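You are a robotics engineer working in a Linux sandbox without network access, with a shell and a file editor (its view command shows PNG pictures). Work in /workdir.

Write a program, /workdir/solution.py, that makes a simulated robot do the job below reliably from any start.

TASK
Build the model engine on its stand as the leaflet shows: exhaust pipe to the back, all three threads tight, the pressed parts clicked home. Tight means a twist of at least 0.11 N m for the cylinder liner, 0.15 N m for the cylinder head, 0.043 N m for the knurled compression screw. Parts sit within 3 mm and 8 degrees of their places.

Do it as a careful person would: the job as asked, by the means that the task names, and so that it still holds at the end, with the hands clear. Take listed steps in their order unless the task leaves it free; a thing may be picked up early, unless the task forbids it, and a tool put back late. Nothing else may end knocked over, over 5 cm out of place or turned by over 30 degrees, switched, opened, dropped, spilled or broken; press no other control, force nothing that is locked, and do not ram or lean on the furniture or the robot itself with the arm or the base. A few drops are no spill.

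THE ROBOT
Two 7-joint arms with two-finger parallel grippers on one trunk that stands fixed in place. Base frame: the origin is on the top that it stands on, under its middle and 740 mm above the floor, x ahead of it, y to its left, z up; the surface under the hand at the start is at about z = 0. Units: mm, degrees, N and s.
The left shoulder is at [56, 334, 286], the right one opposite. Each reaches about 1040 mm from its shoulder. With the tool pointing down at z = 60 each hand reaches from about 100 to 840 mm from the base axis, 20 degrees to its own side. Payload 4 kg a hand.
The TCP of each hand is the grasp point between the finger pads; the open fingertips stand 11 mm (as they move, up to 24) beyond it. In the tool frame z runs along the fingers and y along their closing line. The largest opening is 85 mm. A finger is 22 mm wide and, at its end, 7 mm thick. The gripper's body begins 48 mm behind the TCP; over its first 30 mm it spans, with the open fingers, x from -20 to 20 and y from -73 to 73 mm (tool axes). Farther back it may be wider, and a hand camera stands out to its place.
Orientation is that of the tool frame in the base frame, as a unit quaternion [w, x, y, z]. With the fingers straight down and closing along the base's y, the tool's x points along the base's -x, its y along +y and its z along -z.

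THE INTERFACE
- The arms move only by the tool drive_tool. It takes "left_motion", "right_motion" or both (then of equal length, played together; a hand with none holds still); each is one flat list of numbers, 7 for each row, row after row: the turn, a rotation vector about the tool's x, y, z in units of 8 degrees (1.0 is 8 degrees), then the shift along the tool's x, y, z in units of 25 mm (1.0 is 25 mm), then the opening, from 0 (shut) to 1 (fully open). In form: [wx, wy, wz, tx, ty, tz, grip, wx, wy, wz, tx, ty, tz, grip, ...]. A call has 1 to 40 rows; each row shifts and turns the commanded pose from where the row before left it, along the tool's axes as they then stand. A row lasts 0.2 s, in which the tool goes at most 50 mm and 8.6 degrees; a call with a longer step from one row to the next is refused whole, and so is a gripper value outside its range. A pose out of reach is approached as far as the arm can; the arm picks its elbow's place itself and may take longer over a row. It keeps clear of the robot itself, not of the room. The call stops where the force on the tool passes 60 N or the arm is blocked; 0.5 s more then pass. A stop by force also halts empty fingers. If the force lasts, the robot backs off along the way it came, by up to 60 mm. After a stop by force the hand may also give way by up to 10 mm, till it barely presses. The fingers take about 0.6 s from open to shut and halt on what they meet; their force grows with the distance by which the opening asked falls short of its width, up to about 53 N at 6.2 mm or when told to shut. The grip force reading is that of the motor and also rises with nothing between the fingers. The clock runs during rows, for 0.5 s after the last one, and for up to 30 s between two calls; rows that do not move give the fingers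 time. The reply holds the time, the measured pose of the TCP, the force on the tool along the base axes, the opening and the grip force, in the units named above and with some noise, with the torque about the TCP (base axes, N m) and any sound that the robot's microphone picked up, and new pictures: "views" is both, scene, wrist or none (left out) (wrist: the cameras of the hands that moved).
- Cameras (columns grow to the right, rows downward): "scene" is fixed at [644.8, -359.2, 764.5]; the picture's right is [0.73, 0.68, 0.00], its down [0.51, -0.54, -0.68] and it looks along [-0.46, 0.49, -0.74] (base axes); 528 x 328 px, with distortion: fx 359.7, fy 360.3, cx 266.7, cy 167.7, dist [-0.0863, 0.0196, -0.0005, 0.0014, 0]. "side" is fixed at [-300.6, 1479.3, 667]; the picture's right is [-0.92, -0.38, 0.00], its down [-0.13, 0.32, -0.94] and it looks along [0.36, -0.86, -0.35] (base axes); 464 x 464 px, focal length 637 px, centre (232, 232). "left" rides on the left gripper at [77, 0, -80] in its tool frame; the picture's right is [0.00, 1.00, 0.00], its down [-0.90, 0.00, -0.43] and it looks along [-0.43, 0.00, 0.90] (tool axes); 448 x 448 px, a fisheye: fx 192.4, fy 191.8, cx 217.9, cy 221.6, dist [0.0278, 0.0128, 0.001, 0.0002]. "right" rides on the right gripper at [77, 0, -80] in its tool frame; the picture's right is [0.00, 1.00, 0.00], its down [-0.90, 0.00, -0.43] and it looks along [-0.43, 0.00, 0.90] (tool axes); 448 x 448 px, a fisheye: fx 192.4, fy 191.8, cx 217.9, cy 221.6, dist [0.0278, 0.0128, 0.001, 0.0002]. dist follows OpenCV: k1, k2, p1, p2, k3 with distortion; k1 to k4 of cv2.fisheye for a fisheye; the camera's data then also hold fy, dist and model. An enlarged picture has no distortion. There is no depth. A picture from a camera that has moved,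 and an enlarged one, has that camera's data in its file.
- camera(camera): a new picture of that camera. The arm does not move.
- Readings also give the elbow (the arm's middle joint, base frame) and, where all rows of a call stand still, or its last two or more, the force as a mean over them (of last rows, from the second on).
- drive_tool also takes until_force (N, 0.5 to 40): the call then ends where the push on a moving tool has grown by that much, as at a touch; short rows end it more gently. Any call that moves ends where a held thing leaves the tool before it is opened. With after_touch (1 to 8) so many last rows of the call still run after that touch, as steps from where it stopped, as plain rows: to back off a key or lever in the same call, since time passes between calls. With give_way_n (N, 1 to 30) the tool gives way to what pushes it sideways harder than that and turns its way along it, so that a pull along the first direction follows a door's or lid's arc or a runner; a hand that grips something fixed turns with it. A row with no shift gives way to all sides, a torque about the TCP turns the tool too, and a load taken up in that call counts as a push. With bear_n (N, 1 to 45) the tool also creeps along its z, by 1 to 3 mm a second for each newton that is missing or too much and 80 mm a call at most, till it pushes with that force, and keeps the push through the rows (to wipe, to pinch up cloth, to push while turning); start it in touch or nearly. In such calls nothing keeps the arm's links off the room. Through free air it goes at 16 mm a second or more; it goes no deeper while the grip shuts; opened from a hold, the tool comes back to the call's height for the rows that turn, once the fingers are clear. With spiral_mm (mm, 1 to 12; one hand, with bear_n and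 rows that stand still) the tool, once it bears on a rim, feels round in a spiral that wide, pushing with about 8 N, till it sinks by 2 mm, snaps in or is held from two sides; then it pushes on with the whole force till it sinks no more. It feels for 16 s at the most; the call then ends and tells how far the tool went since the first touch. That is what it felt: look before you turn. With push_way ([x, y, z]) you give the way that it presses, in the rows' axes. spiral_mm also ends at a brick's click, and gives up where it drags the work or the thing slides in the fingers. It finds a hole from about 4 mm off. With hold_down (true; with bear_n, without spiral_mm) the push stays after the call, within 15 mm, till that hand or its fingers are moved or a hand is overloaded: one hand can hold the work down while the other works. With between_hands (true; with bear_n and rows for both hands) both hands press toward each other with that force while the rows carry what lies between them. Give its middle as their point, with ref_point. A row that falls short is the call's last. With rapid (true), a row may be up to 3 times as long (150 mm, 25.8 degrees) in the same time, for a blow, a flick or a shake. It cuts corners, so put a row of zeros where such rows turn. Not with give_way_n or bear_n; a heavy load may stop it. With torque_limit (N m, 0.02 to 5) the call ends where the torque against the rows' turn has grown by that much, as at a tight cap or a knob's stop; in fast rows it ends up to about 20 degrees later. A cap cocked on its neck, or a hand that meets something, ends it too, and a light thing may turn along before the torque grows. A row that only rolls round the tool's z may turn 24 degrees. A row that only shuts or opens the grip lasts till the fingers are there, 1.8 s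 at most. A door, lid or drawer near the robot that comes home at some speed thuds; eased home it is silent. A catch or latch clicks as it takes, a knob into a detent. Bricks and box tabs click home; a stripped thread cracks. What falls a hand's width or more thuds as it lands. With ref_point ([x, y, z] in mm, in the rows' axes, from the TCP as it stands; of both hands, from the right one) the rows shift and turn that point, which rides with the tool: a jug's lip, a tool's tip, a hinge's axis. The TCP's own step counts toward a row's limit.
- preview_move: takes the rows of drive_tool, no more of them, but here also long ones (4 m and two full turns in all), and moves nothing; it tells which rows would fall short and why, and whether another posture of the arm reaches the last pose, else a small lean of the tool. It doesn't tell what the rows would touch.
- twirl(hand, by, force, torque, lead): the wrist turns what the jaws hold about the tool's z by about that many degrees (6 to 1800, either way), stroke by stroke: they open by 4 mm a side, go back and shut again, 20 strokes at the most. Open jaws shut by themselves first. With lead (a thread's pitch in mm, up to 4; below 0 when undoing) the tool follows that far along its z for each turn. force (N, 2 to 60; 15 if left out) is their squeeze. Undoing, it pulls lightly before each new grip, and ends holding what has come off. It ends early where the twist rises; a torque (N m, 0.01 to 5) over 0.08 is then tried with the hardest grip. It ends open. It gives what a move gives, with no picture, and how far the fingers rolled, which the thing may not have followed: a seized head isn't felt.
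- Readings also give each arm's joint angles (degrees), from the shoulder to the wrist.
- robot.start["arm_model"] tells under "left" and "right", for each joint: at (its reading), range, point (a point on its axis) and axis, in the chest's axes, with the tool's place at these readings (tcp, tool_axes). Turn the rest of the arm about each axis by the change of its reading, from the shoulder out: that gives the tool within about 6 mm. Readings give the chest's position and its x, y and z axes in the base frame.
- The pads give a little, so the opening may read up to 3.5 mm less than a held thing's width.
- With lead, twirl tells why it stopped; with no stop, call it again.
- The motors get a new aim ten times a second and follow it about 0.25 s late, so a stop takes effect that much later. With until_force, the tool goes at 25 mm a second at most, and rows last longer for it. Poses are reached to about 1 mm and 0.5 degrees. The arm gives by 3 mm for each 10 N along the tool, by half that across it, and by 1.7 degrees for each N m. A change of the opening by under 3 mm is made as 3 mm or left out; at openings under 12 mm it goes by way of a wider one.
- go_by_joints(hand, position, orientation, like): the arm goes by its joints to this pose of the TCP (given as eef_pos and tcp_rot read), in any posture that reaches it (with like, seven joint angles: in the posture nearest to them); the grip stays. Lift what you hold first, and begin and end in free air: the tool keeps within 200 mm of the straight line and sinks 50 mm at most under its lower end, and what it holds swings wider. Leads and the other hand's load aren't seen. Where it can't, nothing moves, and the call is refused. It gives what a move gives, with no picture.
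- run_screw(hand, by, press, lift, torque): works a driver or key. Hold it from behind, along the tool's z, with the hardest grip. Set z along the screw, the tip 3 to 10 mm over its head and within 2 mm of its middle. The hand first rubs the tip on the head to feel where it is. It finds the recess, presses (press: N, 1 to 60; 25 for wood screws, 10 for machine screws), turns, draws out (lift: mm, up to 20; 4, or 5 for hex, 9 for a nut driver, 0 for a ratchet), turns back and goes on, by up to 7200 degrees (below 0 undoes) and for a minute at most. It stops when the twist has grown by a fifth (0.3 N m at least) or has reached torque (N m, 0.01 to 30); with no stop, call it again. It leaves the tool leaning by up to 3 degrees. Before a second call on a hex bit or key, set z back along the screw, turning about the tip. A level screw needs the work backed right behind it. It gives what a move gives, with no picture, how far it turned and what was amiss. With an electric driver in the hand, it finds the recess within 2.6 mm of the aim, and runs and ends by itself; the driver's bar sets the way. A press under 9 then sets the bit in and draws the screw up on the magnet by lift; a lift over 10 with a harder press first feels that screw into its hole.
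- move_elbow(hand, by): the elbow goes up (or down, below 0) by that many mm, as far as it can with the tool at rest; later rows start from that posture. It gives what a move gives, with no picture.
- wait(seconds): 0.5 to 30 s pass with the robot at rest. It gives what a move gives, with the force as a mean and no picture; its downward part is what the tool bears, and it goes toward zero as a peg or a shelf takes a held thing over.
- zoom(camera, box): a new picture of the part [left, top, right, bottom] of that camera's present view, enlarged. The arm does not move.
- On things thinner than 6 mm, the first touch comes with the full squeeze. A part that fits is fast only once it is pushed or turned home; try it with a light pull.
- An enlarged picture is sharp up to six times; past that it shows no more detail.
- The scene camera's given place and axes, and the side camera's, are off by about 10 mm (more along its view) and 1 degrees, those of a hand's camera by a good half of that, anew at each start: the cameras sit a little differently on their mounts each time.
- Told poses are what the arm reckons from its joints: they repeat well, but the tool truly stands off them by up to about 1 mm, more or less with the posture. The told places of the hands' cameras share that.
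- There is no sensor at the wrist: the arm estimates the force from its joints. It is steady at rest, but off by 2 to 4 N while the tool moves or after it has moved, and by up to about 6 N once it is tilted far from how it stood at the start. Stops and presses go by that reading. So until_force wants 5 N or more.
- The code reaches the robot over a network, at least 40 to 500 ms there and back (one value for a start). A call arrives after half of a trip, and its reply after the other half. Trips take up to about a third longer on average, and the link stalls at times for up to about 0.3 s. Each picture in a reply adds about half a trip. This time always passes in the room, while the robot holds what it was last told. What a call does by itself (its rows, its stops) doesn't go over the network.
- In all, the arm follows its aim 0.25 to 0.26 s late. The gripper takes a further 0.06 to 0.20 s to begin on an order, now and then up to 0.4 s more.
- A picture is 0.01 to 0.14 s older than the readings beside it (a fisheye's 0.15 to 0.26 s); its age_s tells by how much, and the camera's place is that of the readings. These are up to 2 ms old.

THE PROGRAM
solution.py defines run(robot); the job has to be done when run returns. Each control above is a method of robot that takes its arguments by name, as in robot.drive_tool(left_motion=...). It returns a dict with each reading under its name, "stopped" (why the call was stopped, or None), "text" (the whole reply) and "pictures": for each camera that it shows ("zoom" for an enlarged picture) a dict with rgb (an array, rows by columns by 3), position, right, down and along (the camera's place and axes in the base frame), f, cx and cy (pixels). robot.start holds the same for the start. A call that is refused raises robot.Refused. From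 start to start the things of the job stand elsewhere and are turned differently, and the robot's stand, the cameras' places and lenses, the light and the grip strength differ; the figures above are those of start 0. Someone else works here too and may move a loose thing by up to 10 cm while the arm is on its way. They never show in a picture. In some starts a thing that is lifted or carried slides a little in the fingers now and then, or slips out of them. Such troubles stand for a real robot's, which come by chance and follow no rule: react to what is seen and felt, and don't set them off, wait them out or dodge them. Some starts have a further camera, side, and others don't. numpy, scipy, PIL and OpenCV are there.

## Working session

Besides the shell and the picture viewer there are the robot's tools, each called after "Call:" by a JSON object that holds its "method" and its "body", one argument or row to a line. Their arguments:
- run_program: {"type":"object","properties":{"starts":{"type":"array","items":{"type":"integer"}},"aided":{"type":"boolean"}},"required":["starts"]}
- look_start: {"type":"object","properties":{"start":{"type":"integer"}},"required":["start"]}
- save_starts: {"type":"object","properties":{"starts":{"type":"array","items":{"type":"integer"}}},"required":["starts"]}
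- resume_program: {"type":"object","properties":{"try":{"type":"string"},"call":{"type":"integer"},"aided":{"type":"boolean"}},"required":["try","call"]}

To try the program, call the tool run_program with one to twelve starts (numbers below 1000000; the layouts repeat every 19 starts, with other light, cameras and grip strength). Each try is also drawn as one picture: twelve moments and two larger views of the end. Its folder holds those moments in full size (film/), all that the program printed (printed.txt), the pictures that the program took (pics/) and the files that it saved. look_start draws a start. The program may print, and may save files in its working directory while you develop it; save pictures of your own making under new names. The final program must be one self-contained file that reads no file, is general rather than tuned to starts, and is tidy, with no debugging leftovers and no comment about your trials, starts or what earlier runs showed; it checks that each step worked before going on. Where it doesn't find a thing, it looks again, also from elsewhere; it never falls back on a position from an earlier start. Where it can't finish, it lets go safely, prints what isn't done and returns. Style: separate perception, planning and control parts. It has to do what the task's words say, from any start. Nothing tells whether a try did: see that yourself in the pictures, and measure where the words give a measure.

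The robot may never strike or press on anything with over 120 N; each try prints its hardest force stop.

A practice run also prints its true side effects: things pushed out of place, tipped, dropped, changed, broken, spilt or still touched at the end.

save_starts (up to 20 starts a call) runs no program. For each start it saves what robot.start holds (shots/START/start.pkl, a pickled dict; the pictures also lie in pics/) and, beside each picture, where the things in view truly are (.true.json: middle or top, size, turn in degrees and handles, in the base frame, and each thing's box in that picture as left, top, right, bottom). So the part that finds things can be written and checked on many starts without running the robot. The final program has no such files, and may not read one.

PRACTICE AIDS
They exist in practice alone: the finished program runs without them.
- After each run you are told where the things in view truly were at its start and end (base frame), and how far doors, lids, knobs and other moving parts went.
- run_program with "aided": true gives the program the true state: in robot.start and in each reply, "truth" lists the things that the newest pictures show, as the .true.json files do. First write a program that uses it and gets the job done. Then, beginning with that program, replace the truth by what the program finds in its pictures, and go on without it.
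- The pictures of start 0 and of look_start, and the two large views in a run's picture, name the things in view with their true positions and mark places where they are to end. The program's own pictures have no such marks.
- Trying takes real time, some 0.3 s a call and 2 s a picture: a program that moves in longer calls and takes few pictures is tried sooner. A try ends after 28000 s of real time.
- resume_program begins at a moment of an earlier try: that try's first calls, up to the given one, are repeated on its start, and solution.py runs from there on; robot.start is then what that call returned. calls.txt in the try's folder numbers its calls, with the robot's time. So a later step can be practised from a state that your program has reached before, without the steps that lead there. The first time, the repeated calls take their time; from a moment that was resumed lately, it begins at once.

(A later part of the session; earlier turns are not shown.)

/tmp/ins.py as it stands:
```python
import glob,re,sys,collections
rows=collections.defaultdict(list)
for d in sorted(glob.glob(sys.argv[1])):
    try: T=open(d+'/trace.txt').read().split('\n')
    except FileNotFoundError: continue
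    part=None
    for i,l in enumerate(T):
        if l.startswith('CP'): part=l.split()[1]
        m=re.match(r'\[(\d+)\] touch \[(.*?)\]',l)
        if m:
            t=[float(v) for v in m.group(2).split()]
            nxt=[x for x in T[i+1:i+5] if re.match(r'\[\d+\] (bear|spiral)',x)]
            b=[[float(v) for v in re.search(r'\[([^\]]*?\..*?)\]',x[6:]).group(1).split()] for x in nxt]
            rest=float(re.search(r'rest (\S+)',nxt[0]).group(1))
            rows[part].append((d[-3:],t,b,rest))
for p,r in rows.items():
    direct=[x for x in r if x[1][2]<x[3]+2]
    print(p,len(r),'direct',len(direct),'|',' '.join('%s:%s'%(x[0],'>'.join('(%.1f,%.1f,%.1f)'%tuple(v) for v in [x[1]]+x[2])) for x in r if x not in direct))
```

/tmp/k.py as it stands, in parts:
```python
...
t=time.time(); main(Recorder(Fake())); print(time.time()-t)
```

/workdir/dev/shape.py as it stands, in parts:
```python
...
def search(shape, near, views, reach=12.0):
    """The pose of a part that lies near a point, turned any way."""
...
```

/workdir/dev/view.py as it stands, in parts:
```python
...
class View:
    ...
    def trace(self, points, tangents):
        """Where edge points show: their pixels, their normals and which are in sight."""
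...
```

```bash
cd /workdir/dev; cat survey.py; cat /tmp/o1.py; cat /tmp/a.py; cat off.py hist.py
```

```text
# ----------------------------------------------------------------------------
# Perception: the table as seen from above
# ----------------------------------------------------------------------------

CELL = 2.0
GROUND = np.stack(np.meshgrid(np.arange(-40, 721, CELL), np.arange(-660, 661, CELL), indexing="ij"), axis=-1)
BOARD_SIZE = np.array([240.0, 660.0, 15.0])
LEAFLET_WIDTH, LEAFLET_HEIGHT, LEAFLET_LEAN = 420.0, 310.0, 26.0

# Logarithms of red over green, blue over green and brightness, each with its spread.
COLOURS = {
    "board": ((-0.14, 0.16, 4.53), (0.05, 0.05, 0.30)),
    "table": ((0.22, -0.28, 4.96), (0.05, 0.05, 0.35)),
    "white": ((0.08, -0.13, 5.35), (0.05, 0.06, 0.15)),
    "steel": ((0.04, -0.02, 4.50), (0.06, 0.07, 0.45)),
    "black": ((0.02, 0.03, 3.25), (0.10, 0.10, 0.35)),
    "blue": ((-0.72, 0.45, 4.25), (0.20, 0.12, 0.45)),
    "green": ((-0.45, -0.42, 4.30), (0.15, 0.15, 0.50)),
    "red": ((1.15, 0.00, 4.20), (0.30, 0.15, 0.45)),
    "brass": ((0.28, -0.90, 4.70), (0.10, 0.15, 0.45)),
    "yellow": ((0.27, -1.35, 4.80), (0.08, 0.20, 0.28)),
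    "wood": ((0.45, -0.45, 4.55), (0.08, 0.10, 0.35)),
}


def ground_at(height):
    return np.dstack([GROUND, np.broadcast_to(height, GROUND.shape[:2])])


def flatten(view, height):
    """A picture's colours, laid out on the ground grid at this height, and the cells that it covers."""
    pixels = view.project(ground_at(height)).astype(np.float32)
    image = np.log(cv2.GaussianBlur(view.rgb.astype(np.float32), (0, 0), 0.8) + 12)
    red, green, blue = cv2.split(cv2.remap(image, pixels, None, cv2.INTER_LINEAR))
    return np.dstack([red - green, blue - green, (red + green + blue) / 3]), view.inside(pixels, 1)


def disc(radius):
    size = 2 * int(round(radius / CELL)) + 1
    return cv2.getStructuringElement(cv2.MORPH_ELLIPSE, (size, size))


def blueness(views, height, region, threshold):
    """For each cell, from -1 where the pictures show no blue to 1 where they do.
    The threshold is drawn from what each camera sees in the region."""
    layers = [(image[..., 1] - image[..., 0], seen) for image, seen in (flatten(view, height) for view in views)]
    votes, count = np.zeros(GROUND.shape[:2]), np.zeros(GROUND.shape[:2])
    for hand in {view.hand for view in views}:
        own = [layer for layer, view in zip(layers, views) if view.hand is hand]
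        samples = np.concatenate([blue[seen & region] for blue, seen in own])
        for blue, seen in own if len(samples) else ():
            votes += seen * np.clip((blue - threshold(samples)) / 0.06, -1, 1)
            count += seen
    return votes / np.maximum(count, 1)


def find_rectangle(evidence, size, yaws, open_back=False):
    """How well a rectangle matches the evidence at best, and its middle and yaw there."""
    span = np.arange(-(np.hypot(*size) // (2 * CELL)) - 8, np.hypot(*size) // (2 * CELL) + 9) * CELL
    offsets = np.stack(np.meshgrid(span, span, indexing="ij"), axis=-1)

    def best_at(yaw):
        local = offsets @ turn(Z, yaw)[:2, :2]
        out = (np.abs(local) - np.asarray(size) / 2).max(axis=-1)
        kernel = np.clip(-out / CELL, -1, 1) * np.where(np.abs(out) < 12, 1.0, 0.25 * (out < 0))
        if open_back:
            kernel[local[..., 0] > 0] = 0
        match = cv2.filter2D(evidence, -1, kernel / np.abs(kernel).sum(), borderType=cv2.BORDER_CONSTANT)
        return match.max(), GROUND.reshape(-1, 2)[match.argmax()], yaw

    rough = max(map(best_at, yaws), key=lambda found: found[0])[2]
    return max((best_at(rough + extra) for extra in np.arange(-2, 2.1, 0.5)), key=lambda found: found[0])


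def find_board(views):
    blue = blueness(views, BOARD_SIZE[2], True, lambda samples: np.percentile(samples, [25, 92]) @ [0.4, 0.6])
    match, middle, yaw = find_rectangle(blue, BOARD_SIZE[:2], range(-32, 33, 4))
    return Box([*middle, BOARD_SIZE[2] / 2], BOARD_SIZE, turn(Z, yaw)) if match > 0.4 else None


def find_stand(views, board, former=None):
    """Finds the stand's plate on the board. Which way round it stands is told by its former pose, or by its edges."""
    on_board = board.distance(ground_at(board.centre[2])) < 0
    blue = blueness(views, BOARD_SIZE[2] + Stand.PLATE, on_board, lambda samples: np.median(samples) - 0.16)
    match, middle, yaw = find_rectangle(-blue * on_board, Stand.SIZE, range(-90, 90, 4))

    def borne_out(stand):
        total = 0.0
        for view in views:
            pixels, normals, seen = view.trace(*stand.edges()[:2])
            if seen.any():
                total += ((view.support(pixels, normals, square_grid(10, 1), 1.0) - EDGE_BY_CHANCE) @ seen).max()
        return total

    both = [Stand([*middle, BOARD_SIZE[2]], wrap(yaw + extra)) for extra in (0, 180)]
    likeness = (lambda stand: stand.rot[:, 0] @ former.rot[:, 0]) if former else borne_out
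    return max(both, key=likeness) if match > 0.35 else None


def colour_cast(samples, start):
    """The commonest hue among the samples near a first guess."""
    for spread in (0.1, 0.06, 0.04, 0.04):
        weight = np.exp(-np.sum((samples[:, :2] - start) ** 2, axis=1) / spread ** 2)
        start = (weight @ samples[:, :2] + start) / (weight.sum() + 1)
    return start


def shading(brightness, bare, level):
    """How brightly a surface is lit from place to place, as told by its bare cells."""
    small, bare = brightness[::4, ::4], bare[::4, ::4]
    smooth = np.full(small.shape, level, np.float32)
    for sigma, spread in ((12, 0.6), (8, 0.4), (4, 0.3)):
        weight = bare * np.exp(-((small - smooth) / spread) ** 2)
        smooth += cv2.GaussianBlur((small - smooth) * weight, (0, 0), sigma) / (cv2.GaussianBlur(weight, (0, 0), sigma) + 0.02)
    return cv2.resize(smooth, brightness.shape[::-1])


def hidden(view, solids, height):
    """The cells at this height that solids hide from a view."""
    mask, eye = np.zeros(GROUND.shape[:2], np.uint8), view.place
    for solid in solids:
        rays = solid.corners(4.0) - eye
        shadow = eye[:2] + rays[:, :2] * (eye[2] - height) / np.maximum(-rays[:, 2:], 20)
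        cells = ((shadow - GROUND[0, 0]) / CELL)[:, ::-1]
        cv2.fillConvexPoly(mask, cv2.convexHull(cells.round().astype(np.int32)), 1)
    return mask > 0


def colour_shares(samples):
    """For each sample, how likely it has each of the known colours."""
    means, spreads = np.array(list(COLOURS.values()), np.float32).transpose(1, 0, 2)
    odds = (1 + np.sum(((samples[:, None] - means) / spreads) ** 2, axis=2) / 6) ** -5
    return odds / (odds.sum(axis=1, keepdims=True) + 2e-4)


class Overview:
    """Pictures from above, with the light evened out and each cell sorted into the known colours."""

    HEIGHT = 18.0

    def __init__(self, views, board, solids):
        self.views, self.layers = views, []
        edge = board.distance(ground_at(board.centre[2]))
        self.on_board = edge < 0
        surfaces = {"board": edge < -5, "table": edge > 8}
        flat = [flatten(view, self.HEIGHT) for view in views]
        casts = {}
        for hand in {view.hand for view in views}:
            cast = np.zeros(2)
            for name, region in surfaces.items():
                samples = [image[seen & region][::7] for view, (image, seen) in zip(views, flat) if view.hand is hand]
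                casts[hand, name] = cast = colour_cast(np.vstack(samples) - COLOURS[name][0], cast)
        for view, (image, seen) in zip(views, flat):
            seen &= ~hidden(view, solids + view.near_things, self.HEIGHT)
            image -= self.light(image, {name: (seen & region, casts[view.hand, name]) for name, region in surfaces.items()})
            self.layers.append((colour_shares(image[seen]), seen))
        self.level = BOARD_SIZE[2] * self.on_board
        self.things = self.covered(self.level + 10)
        self.clear = self.find_clutter({}).outline > 0

    def light(self, image, surfaces):
        """What the light and the camera add to the colours, as told by the bare board and table."""
        bare, brightness = {}, {}
        for name, (region, cast) in surfaces.items():
            rest = image - np.float32(COLOURS[name][0])
            bare[name], brightness[name] = region & (np.linalg.norm(rest[..., :2] - cast, axis=2) < 0.09), rest[..., 2]
        level = np.median(np.concatenate([brightness[name][bare[name]] for name in surfaces] + [[0.0]]))
        board, table = (np.dstack([np.broadcast_to(cast, GROUND.shape), shading(brightness[name], bare[name], level)])
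                        for name, (_, cast) in surfaces.items())
        return np.where(self.on_board[..., None], board, table)

    def share(self, colours):
        """For each picture, how likely each cell has one of these weighted colours, and the cells that it shows."""
        for shares, seen in self.layers:
            likely = np.zeros(seen.shape, np.float32)
            likely[seen] = shares @ [colours.get(name, 0) for name in COLOURS]
            yield likely, seen

    def merged(self, maps, height, doubt):
        """The weighted mean of one map for each picture, for things at this height."""
        total = np.zeros(GROUND.shape, np.float32)
        for view, (values, weight) in zip(self.views, maps):
            cells = (view.on_plane(view.project(ground_at(height)), self.HEIGHT)[..., :2] - GROUND[0, 0]) / CELL
            planes = np.dstack([values * weight, weight]).astype(np.float32)
            total += cv2.remap(planes, cells[..., ::-1].astype(np.float32), None, cv2.INTER_LINEAR)
        return total[..., 0] / np.maximum(total[..., 1] + doubt, 1)

    def covered(self, height):
        """For each cell at this height, from -1 where the bare table or board shows to 1 where something covers it."""
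        votes = [(1 - 2 * (table + board * self.on_board), seen)
                 for (table, seen), (board, _) in zip(self.share({"table": 1}), self.share({"board": 1}))]
        return self.merged(votes, height, 0.0)

    def find_leaflet(self):
        """The leaflet's solid, found by its foot."""
        evidence = np.where(self.on_board, -1, self.covered(2.0))
        match, middle, yaw = find_rectangle(evidence, (120, LEAFLET_WIDTH), range(-32, 33, 4), open_back=True)
        if match < 0.4:
            return None
        foot, rot = np.append(middle, 0) - turn(Z, yaw) @ [60, 0, 0], turn(Z, yaw) @ turn(Y, LEAFLET_LEAN)
        return Box(foot + rot @ [40, 0, LEAFLET_HEIGHT / 2 - 10], [80, LEAFLET_WIDTH + 10, LEAFLET_HEIGHT + 20], rot)

    def find_clutter(self, places):
        """Whatever large thing lies on the table, apart from the parts at these places."""
        mask = (cv2.GaussianBlur(self.things, (0, 0), 1.5) > 0) & ~self.on_board
        for part, place in places.items():
            mask &= np.linalg.norm(GROUND - place[:2], axis=2) > part.shape.reach + 6
        mask = cv2.morphologyEx(mask.astype(np.uint8), cv2.MORPH_CLOSE, disc(6))
        return Heap(cv2.morphologyEx(mask, cv2.MORPH_OPEN, disc(32)) > 0)

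    def match(self, part):
        """For each cell, how well the colour and the size of what lies there suit a part."""
        hole, core, apart, height = part.spot
        radius = np.linalg.norm(square_grid(44, CELL), axis=1).reshape(45, 45)
        inner, outer, middle = ((ring / max(1, ring.sum())).astype(np.float32) for ring in (
            (radius >= hole) & (radius <= core), (radius > apart) & (radius <= apart + 7), radius < hole - 3))
        kernel = inner - outer - 0.5 * middle
        maps = [(cv2.filter2D(likely, -1, kernel), cv2.filter2D(seen.astype(np.float32), -1, inner) ** 2)
                for likely, seen in self.share(part.colours)]
        colour = self.merged(maps, self.level + height, 0.3)
        return colour * (0.5 + 0.25 * cv2.filter2D(self.things, -1, kernel)) * self.clear

    def peaks(self, match, count):
        match = match.copy()
        for _ in range(count):
            cell = np.unravel_index(match.argmax(), match.shape)
            if match[cell] > 0.06:
                yield cell
            match[np.linalg.norm(GROUND - GROUND[cell], axis=2) < 25] = 0

    def place_at(self, part, cell):
        return np.append(GROUND[cell], self.level[cell] + min(part.shape.length / 2, part.shape.radius + 9))

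    def sightings(self, part, within=None):
        """The likeliest places of a part, the best first: anywhere, or on a plate."""
        region = within.distance(ground_at(within.centre[2])) < 15 if within else 1
        return [self.place_at(part, cell) for cell in self.peaks(self.match(part) * region, 5 if within else 3)]

    def find_parts(self, parts):
        """The places of these parts, shared out so that no two get the same."""
        matches = [self.match(part) for part in parts]
        spots = []
        for _, cell in sorted((-match[cell], cell) for match in matches for cell in self.peaks(match, 3)):
            if not any(spot[cell] for spot in spots):
                spots.append(np.linalg.norm(GROUND - GROUND[cell], axis=2) < 18)
        scores = np.array([[match[spot].max() for spot in spots] for match in matches]).reshape(len(parts), -1)
        return {parts[i]: self.place_at(parts[i], next(self.peaks(matches[i] * spots[j], 1)))
                for i, j in zip(*linear_sum_assignment(-np.sqrt(scores.clip(0)))) if scores[i, j] > 0.06}


class Heap:
    """A soft thing of unknown height, taken to rise steeply from its outline."""

    def __init__(self, mask):
        inside, outside = (cv2.distanceTransform(m.astype(np.uint8), cv2.DIST_L2, 5) for m in (mask, ~mask))
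        self.outline = np.minimum(outside - inside, 500) * CELL

    def distance(self, points):
        cells = np.clip(np.round((points[..., :2] - GROUND[0, 0]) / CELL).astype(int), 0, np.array(self.outline.shape) - 1)
        beside, height = self.outline[cells[..., 0], cells[..., 1]], points[..., 2]
        return np.maximum(np.maximum(beside, height - 140), (height - 10 + 1.5 * beside) / 1.8)
import sys; sys.path.insert(0,'/workdir/dev')
from off import *
open_solution()
import io
TRACE[0]=io.StringIO()
def state(run,cp):
    import pickle
    job=restore(f'/workdir/runs/{run}/cp_{cp}.pkl'); return job
def views_of(job,L,a,b):
    out=[]
    for i,(n,k,e,t) in enumerate(L['log'],1):
        if n=='zoom' and a<=i<=b:
            h=[h for h in job.hands if h.name==k['camera']][0]; h.part=h.held=None; h.read(e['state']); out.append(View(e['pictures']['zoom'],h))
    return out
def resume(run,cp,stop=None):
    import re
    n=int(re.search(r'CP %s (\d+)'%cp,open(f'/workdir/runs/{run}/trace.txt').read()).group(1))
    L=load(run); F=Fake(L,stop); F.i=n; REC.robot=F; REC.Refused=F.Refused; REC.log=[None]*n; REC.start=L['start']
    globals()['checkpoint']=lambda *a:None
    job=state(run,cp); return job,L
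exec(open('/tmp/o1.py').read())
def why(job,part,pose):
    sc=job.scene
    print('leaflet',sc.fixed['leaflet'].centre,heading(sc.fixed['leaflet'].rot[:,0]), 'rough',{p.name[-5:]:q.round().tolist() for p,q in sc.rough.items() if np.linalg.norm(q-pose.centre)<130})
    for lying in (False,True):
        G=turning_grips(part,pose,lying)+([] if lying else straight_grips(part,pose))
        for h in job.hands:
            F=feasible(G,h); print(lying,h.name,len(G),'feasible',len(F),sorted({g.lean for g in F}))
        if G:
            p,R=np.array([g.p for g in G]),np.array([g.R for g in G]); sp=np.vstack([hand_spheres(part.width),hand_spheres(part.width+7)])
            pts=np.einsum("nij,mj->nmi",R,sp[:,:3])+p[:,None]
            names=dict(sc.fixed); 
            rooms={k:(distance_to([s],pts)-sp[:,3]).min(axis=1) for k,s in names.items()}
            rooms['trunk']=(distance_to(sc.trunk,pts)-sp[:,3]).min(axis=1)
            rooms['things']=(distance_to(sc.things((part,)),pts)-sp[:,3]).min(axis=1)
            tot=np.min(list(rooms.values()),axis=0)
            for i in np.argsort(-tot)[:4]: print('   lean',G[i].lean,'z',G[i].R[:,2],'x',G[i].R[:,0],{k:round(v[i],1) for k,v in rooms.items() if v[i]<6})
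def lying(part,c,yaw,tilt=90): return Pose(part.shape,c,turn(Z,yaw)@turn(Y,tilt))
if __name__=='__main__':
  job=state('029_start141','venturi')
  for y in (174,-6): why(job,VENTURI,lying(VENTURI,[425.8,-191.6,23.5],y))
import sys,types,pickle,glob; sys.path.insert(0,'/workdir/dev')
import numpy as np
from loadlog import load,zooms
from mont import mont
from devlib import draw
def open_solution(modname=None):
    g=sys._getframe(1).f_globals
    exec(compile(open('/workdir/solution.py').read(),'/workdir/solution.py','exec'),g)
    class R: start={}; Refused=Exception
    g['REC']=g['Recorder'](R())
class End(BaseException): pass
class Fake:
    class Refused(Exception): pass
    def __init__(s,L,stop=None): s.start=L['start']; s.log=L['log'][:stop]; s.i=0
    def __getattr__(s,name):
        def g(**k):
            if s.i>=len(s.log): raise End()
            n,kk,e,tag=s.log[s.i]; s.i+=1
            if n!=name: print('DIVERGED at',s.i,n,name); raise End()
            if 'refused' in e: raise s.Refused(e['refused'])
            return e
        return g
def replay(run,stop=None,quiet=True,src=None):
    """runs the try's own program on its recorded replies; returns the frames at the end"""
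    import io,contextlib,os,traceback
    g=sys._getframe(1).f_globals; L=load(run)
    exec(compile(src or open('/workdir/solution.py').read(),'/workdir/solution.py','exec'),g)
    g['REC']=R=g['Recorder'](Fake(L,stop)); R.light=True; g['TRUE'].update(g['truth'](L['start']) if L['start'].get('truth') else {}); g['checkpoint']=lambda *a:None
    try:
        with contextlib.redirect_stdout(io.StringIO() if quiet else sys.stdout): g['main'](R)
    except BaseException as e:
        tb=e.__traceback__; fr={}
        while tb: fr[tb.tb_frame.f_code.co_name]=tb.tb_frame.f_locals; tb=tb.tb_next
        print(repr(e),list(fr)); return fr
import sys; sys.path.insert(0,'/workdir/dev')
from loadlog import *
np.set_printoptions(precision=1,suppress=True,linewidth=200)
L=load(sys.argv[1]); a,b=int(sys.argv[2]),int(sys.argv[3]); name=sys.argv[4] if len(sys.argv)>4 else None
for i,(n,k,e,tag) in enumerate(L['log'],1):
    if not a<=i<=b: continue
    h=k.get('hand') or k.get('camera') or ('left' if 'left_motion' in k else 'right')
    if h+'_eef_pos' in e:
        o={x:y for x,y in k.items() if 'motion' not in x and x not in('push_way','hand','position','orientation','like')}
        print(i,n[:5],h[0],'t%.0f'%e['clock'],np.array(e[h+'_eef_pos']),'F',np.round(e[h+'_force']).astype(int),'q',np.round(e[h+'_joint angles']).astype(int),('like',np.round(k['like']).astype(int).tolist()) if 'like' in k and np.abs(np.array(k['like'])-e[h+'_joint angles']).max()>6 else '','w',e[h+'_width'],len(k.get(h+'_motion',[]))//7 or '',o or '',(e['stopped'] or '')[:70])
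    else: print(i,n,e.get('refused',''),np.round(k['like']).astype(int) if 'like' in k else '',[(t['centre'],t['tilt'],t['yaw']) for t in e.get('truth',[]) if name and name in t['name']])
```

```bash
cd /workdir/runs; cat > /tmp/meas.py <<'E'
import glob,re,sys,numpy as np
rows=[];fo={}
for f in sorted(glob.glob(sys.argv[1]+'/trace.txt')):
    for l in open(f):
        m=re.search(r'measured (.*?) (left|right) (\d) \[(.*?)\] tilt (\S+) fit (\S+) true \[(.*?)\] t(\S+)',l)
        if m:
            c=np.array(m[4].split(),float); t=np.array(m[7].split(','),float); fit=float(m[6]); e=np.linalg.norm(c-t)
            rows.append((m[1],fit,e,float(m[5]),float(m[8]),f.split('/')[-2],m[3]))
        m=re.search(r'follow (.*?) \[(.*?)\] fit (\S+)',l)
        if m: fo.setdefault(m[1],[]).append((np.linalg.norm(np.array(m[2].split(),float)),float(m[3])))
print(len(rows))
for r in sorted(rows):
    if (r[1]<0.46 and r[2]<15) or (r[2]>=15 and r[1]>0.28): print(r[0],r[1],'err %.0f'%r[2],'tilt %.0f/%.0f'%(r[3],r[4]),r[5],r[6])
for k,v in fo.items():
    v=np.array(v); print(k,len(v),'shift top',np.sort(v[:,0])[-6:].round(1),'fit low',np.sort(v[:,1])[:5])
E
python3 /tmp/meas.py '/workdir/runs/02[6789]_*'; python3 /tmp/ins.py '/workdir/runs/02[789]_*' | cut -c1-220 | tail -40
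```

```text
363
air filter 0.29 err 760 tilt 69/176 029_start147 2
air filter 0.3 err 95 tilt 107/87 029_start129 3
compression screw 0.44 err 0 tilt 0/0 028_start116 3
compression screw 0.45 err 1 tilt 0/0 028_start129 3
cylinder liner 0.29 err 2 tilt 85/98 029_start129 3
cylinder liner 0.33 err 1 tilt 90/98 029_start150 3
cylinder liner 0.33 err 2 tilt 88/98 029_start136 3
cylinder liner 0.34 err 41 tilt 112/98 029_start150 3
cylinder liner 0.35 err 128 tilt 156/98 029_start137 3
cylinder liner 0.36 err 1 tilt 0/0 029_start146 3
cylinder liner 0.37 err 1 tilt 97/98 028_start114 3
cylinder liner 0.39 err 1 tilt 98/98 029_start136 3
cylinder liner 0.4 err 1 tilt 81/98 029_start143 3
cylinder liner 0.4 err 2 tilt 101/98 029_start150 3
cylinder liner 0.41 err 1 tilt 95/98 029_start150 3
cylinder liner 0.41 err 1 tilt 0/0 028_start114 3
cylinder liner 0.41 err 1 tilt 102/98 029_start144 3
cylinder liner 0.43 err 1 tilt 81/98 029_start141 3
cylinder liner 0.43 err 2 tilt 0/0 029_start147 3
cylinder liner 0.44 err 1 tilt 99/98 028_start114 3
cylinder liner 0.44 err 1 tilt 0/0 028_start114 3
cylinder liner 0.45 err 2 tilt 98/98 029_start146 3
cylinder liner 0.45 err 2 tilt 100/98 029_start129 3
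exhaust ring 0.45 err 13 tilt 0/0 028_start129 3
fuel tank 0.41 err 1 tilt 0/0 028_start130 3
fuel tank 0.41 err 1 tilt 0/0 029_start146 3
fuel tank 0.42 err 1 tilt 0/0 029_start146 3
stand 50 shift top [2.  2.1 2.6 2.6 3.  3.6] fit low [0.34 0.38 0.39 0.39 0.4 ]
cylinder liner 95 shift top [2.6 3.  3.6 4.  4.1 4.1] fit low [0.37 0.42 0.42 0.45 0.45]
contra piston 19 shift top [0.7 0.7 0.7 0.9 1.3 2.1] fit low [0.77 0.77 0.79 0.79 0.81]
cylinder head 58 shift top [1.8 1.9 2.  2.  2.3 3.2] fit low [0.64 0.64 0.68 0.68 0.68]
venturi 41 shift top [6.1 6.1 6.4 6.9 7.6 7.9] fit low [0.49 0.56 0.58 0.58 0.6 ]
air filter 28 shift top [ 6.7  7.4  7.8  8.4  8.6 10.2] fit low [0.13 0.22 0.22 0.23 0.24]
fuel tank 14 shift top [1.6 1.6 1.6 1.6 2.5 2.9] fit low [0.46 0.51 0.6  0.61 0.62]
tank cap 16 shift top [1.5 1.8 1.8 1.8 2.  2.1] fit low [0.71 0.72 0.81 0.83 0.84]
liner 19 direct 17 | 135:(0.3,0.0,22.9)>(0.4,0.1,14.0)>(1.4,0.2,2.7) 147:(0.9,0.4,23.4)>(1.0,0.6,9.2)>(1.6,1.9,2.5)
ring 19 direct 17 | 116:(-0.8,0.1,22.1)>(-0.4,0.4,10.6)>(-0.6,0.0,-2.1) 137:(0.4,-0.6,41.4)>(0.5,-0.5,41.2)>(-0.4,0.8,-0.8)
jacket 19 direct 18 | 136:(-0.1,-0.5,30.7)>(0.4,0.2,26.0)>(0.6,0.5,0.8)
piston 19 direct 16 | 126:(0.8,0.3,6.3)>(0.6,-0.1,1.3) 143:(1.1,-0.2,6.6)>(1.1,-0.1,6.5)>(0.8,-0.2,1.3) 147:(0.3,0.3,6.7)>(0.7,0.2,6.5)>(0.2,1.1,0.9)
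head 19 direct 17 | 130:(0.4,-0.1,7.9)>(0.4,-0.1,7.9)>(-1.8,-2.2,2.7) 129:(0.3,-0.3,6.4)>(1.0,-0.8,5.2)
screw 19 direct 16 | 121:(0.5,-0.0,6.0)>(0.1,-0.2,3.0) 126:(0.0,1.0,6.4)>(0.0,1.4,3.4) 136:(0.1,0.2,6.0)>(-0.3,0.5,1.9)
venturi 17 direct 6 | 114:(0.3,-0.2,5.9)>(0.4,-0.3,5.9)>(0.7,-0.2,0.6) 116:(-0.0,0.1,8.0)>(0.1,0.2,8.0)>(0.4,-1.4,1.3) 126:(0.1,0.1,5.9)>(0.1,0.1,6.0)>(0.1,-0.2,0.7) 132:(0.3,0.2,7.3)>(0.3,0.1,7.3)>(-0.0,-0.5,1.9) 129:(-
filter 24 direct 17 | 114:(0.7,-0.5,5.4)>(0.7,-0.8,5.2)>(0.1,1.4,-0.5) 121:(0.5,-0.1,5.5)>(0.1,-0.2,2.1) 129:(0.0,0.2,5.9)>(-0.2,-0.2,4.6)>(-2.4,0.7,-3.7) 135:(0.2,-0.5,5.0)>(0.4,-1.6,3.9)>(-1.2,13.4,-14.1) 143:(0.4,0.2,
tank 14 direct 13 | 143:(-0.3,0.4,3.6)>(0.2,0.4,0.8)
cap 14 direct 13 | 132:(0.6,-0.7,4.9)>(0.3,-1.4,0.5)
```

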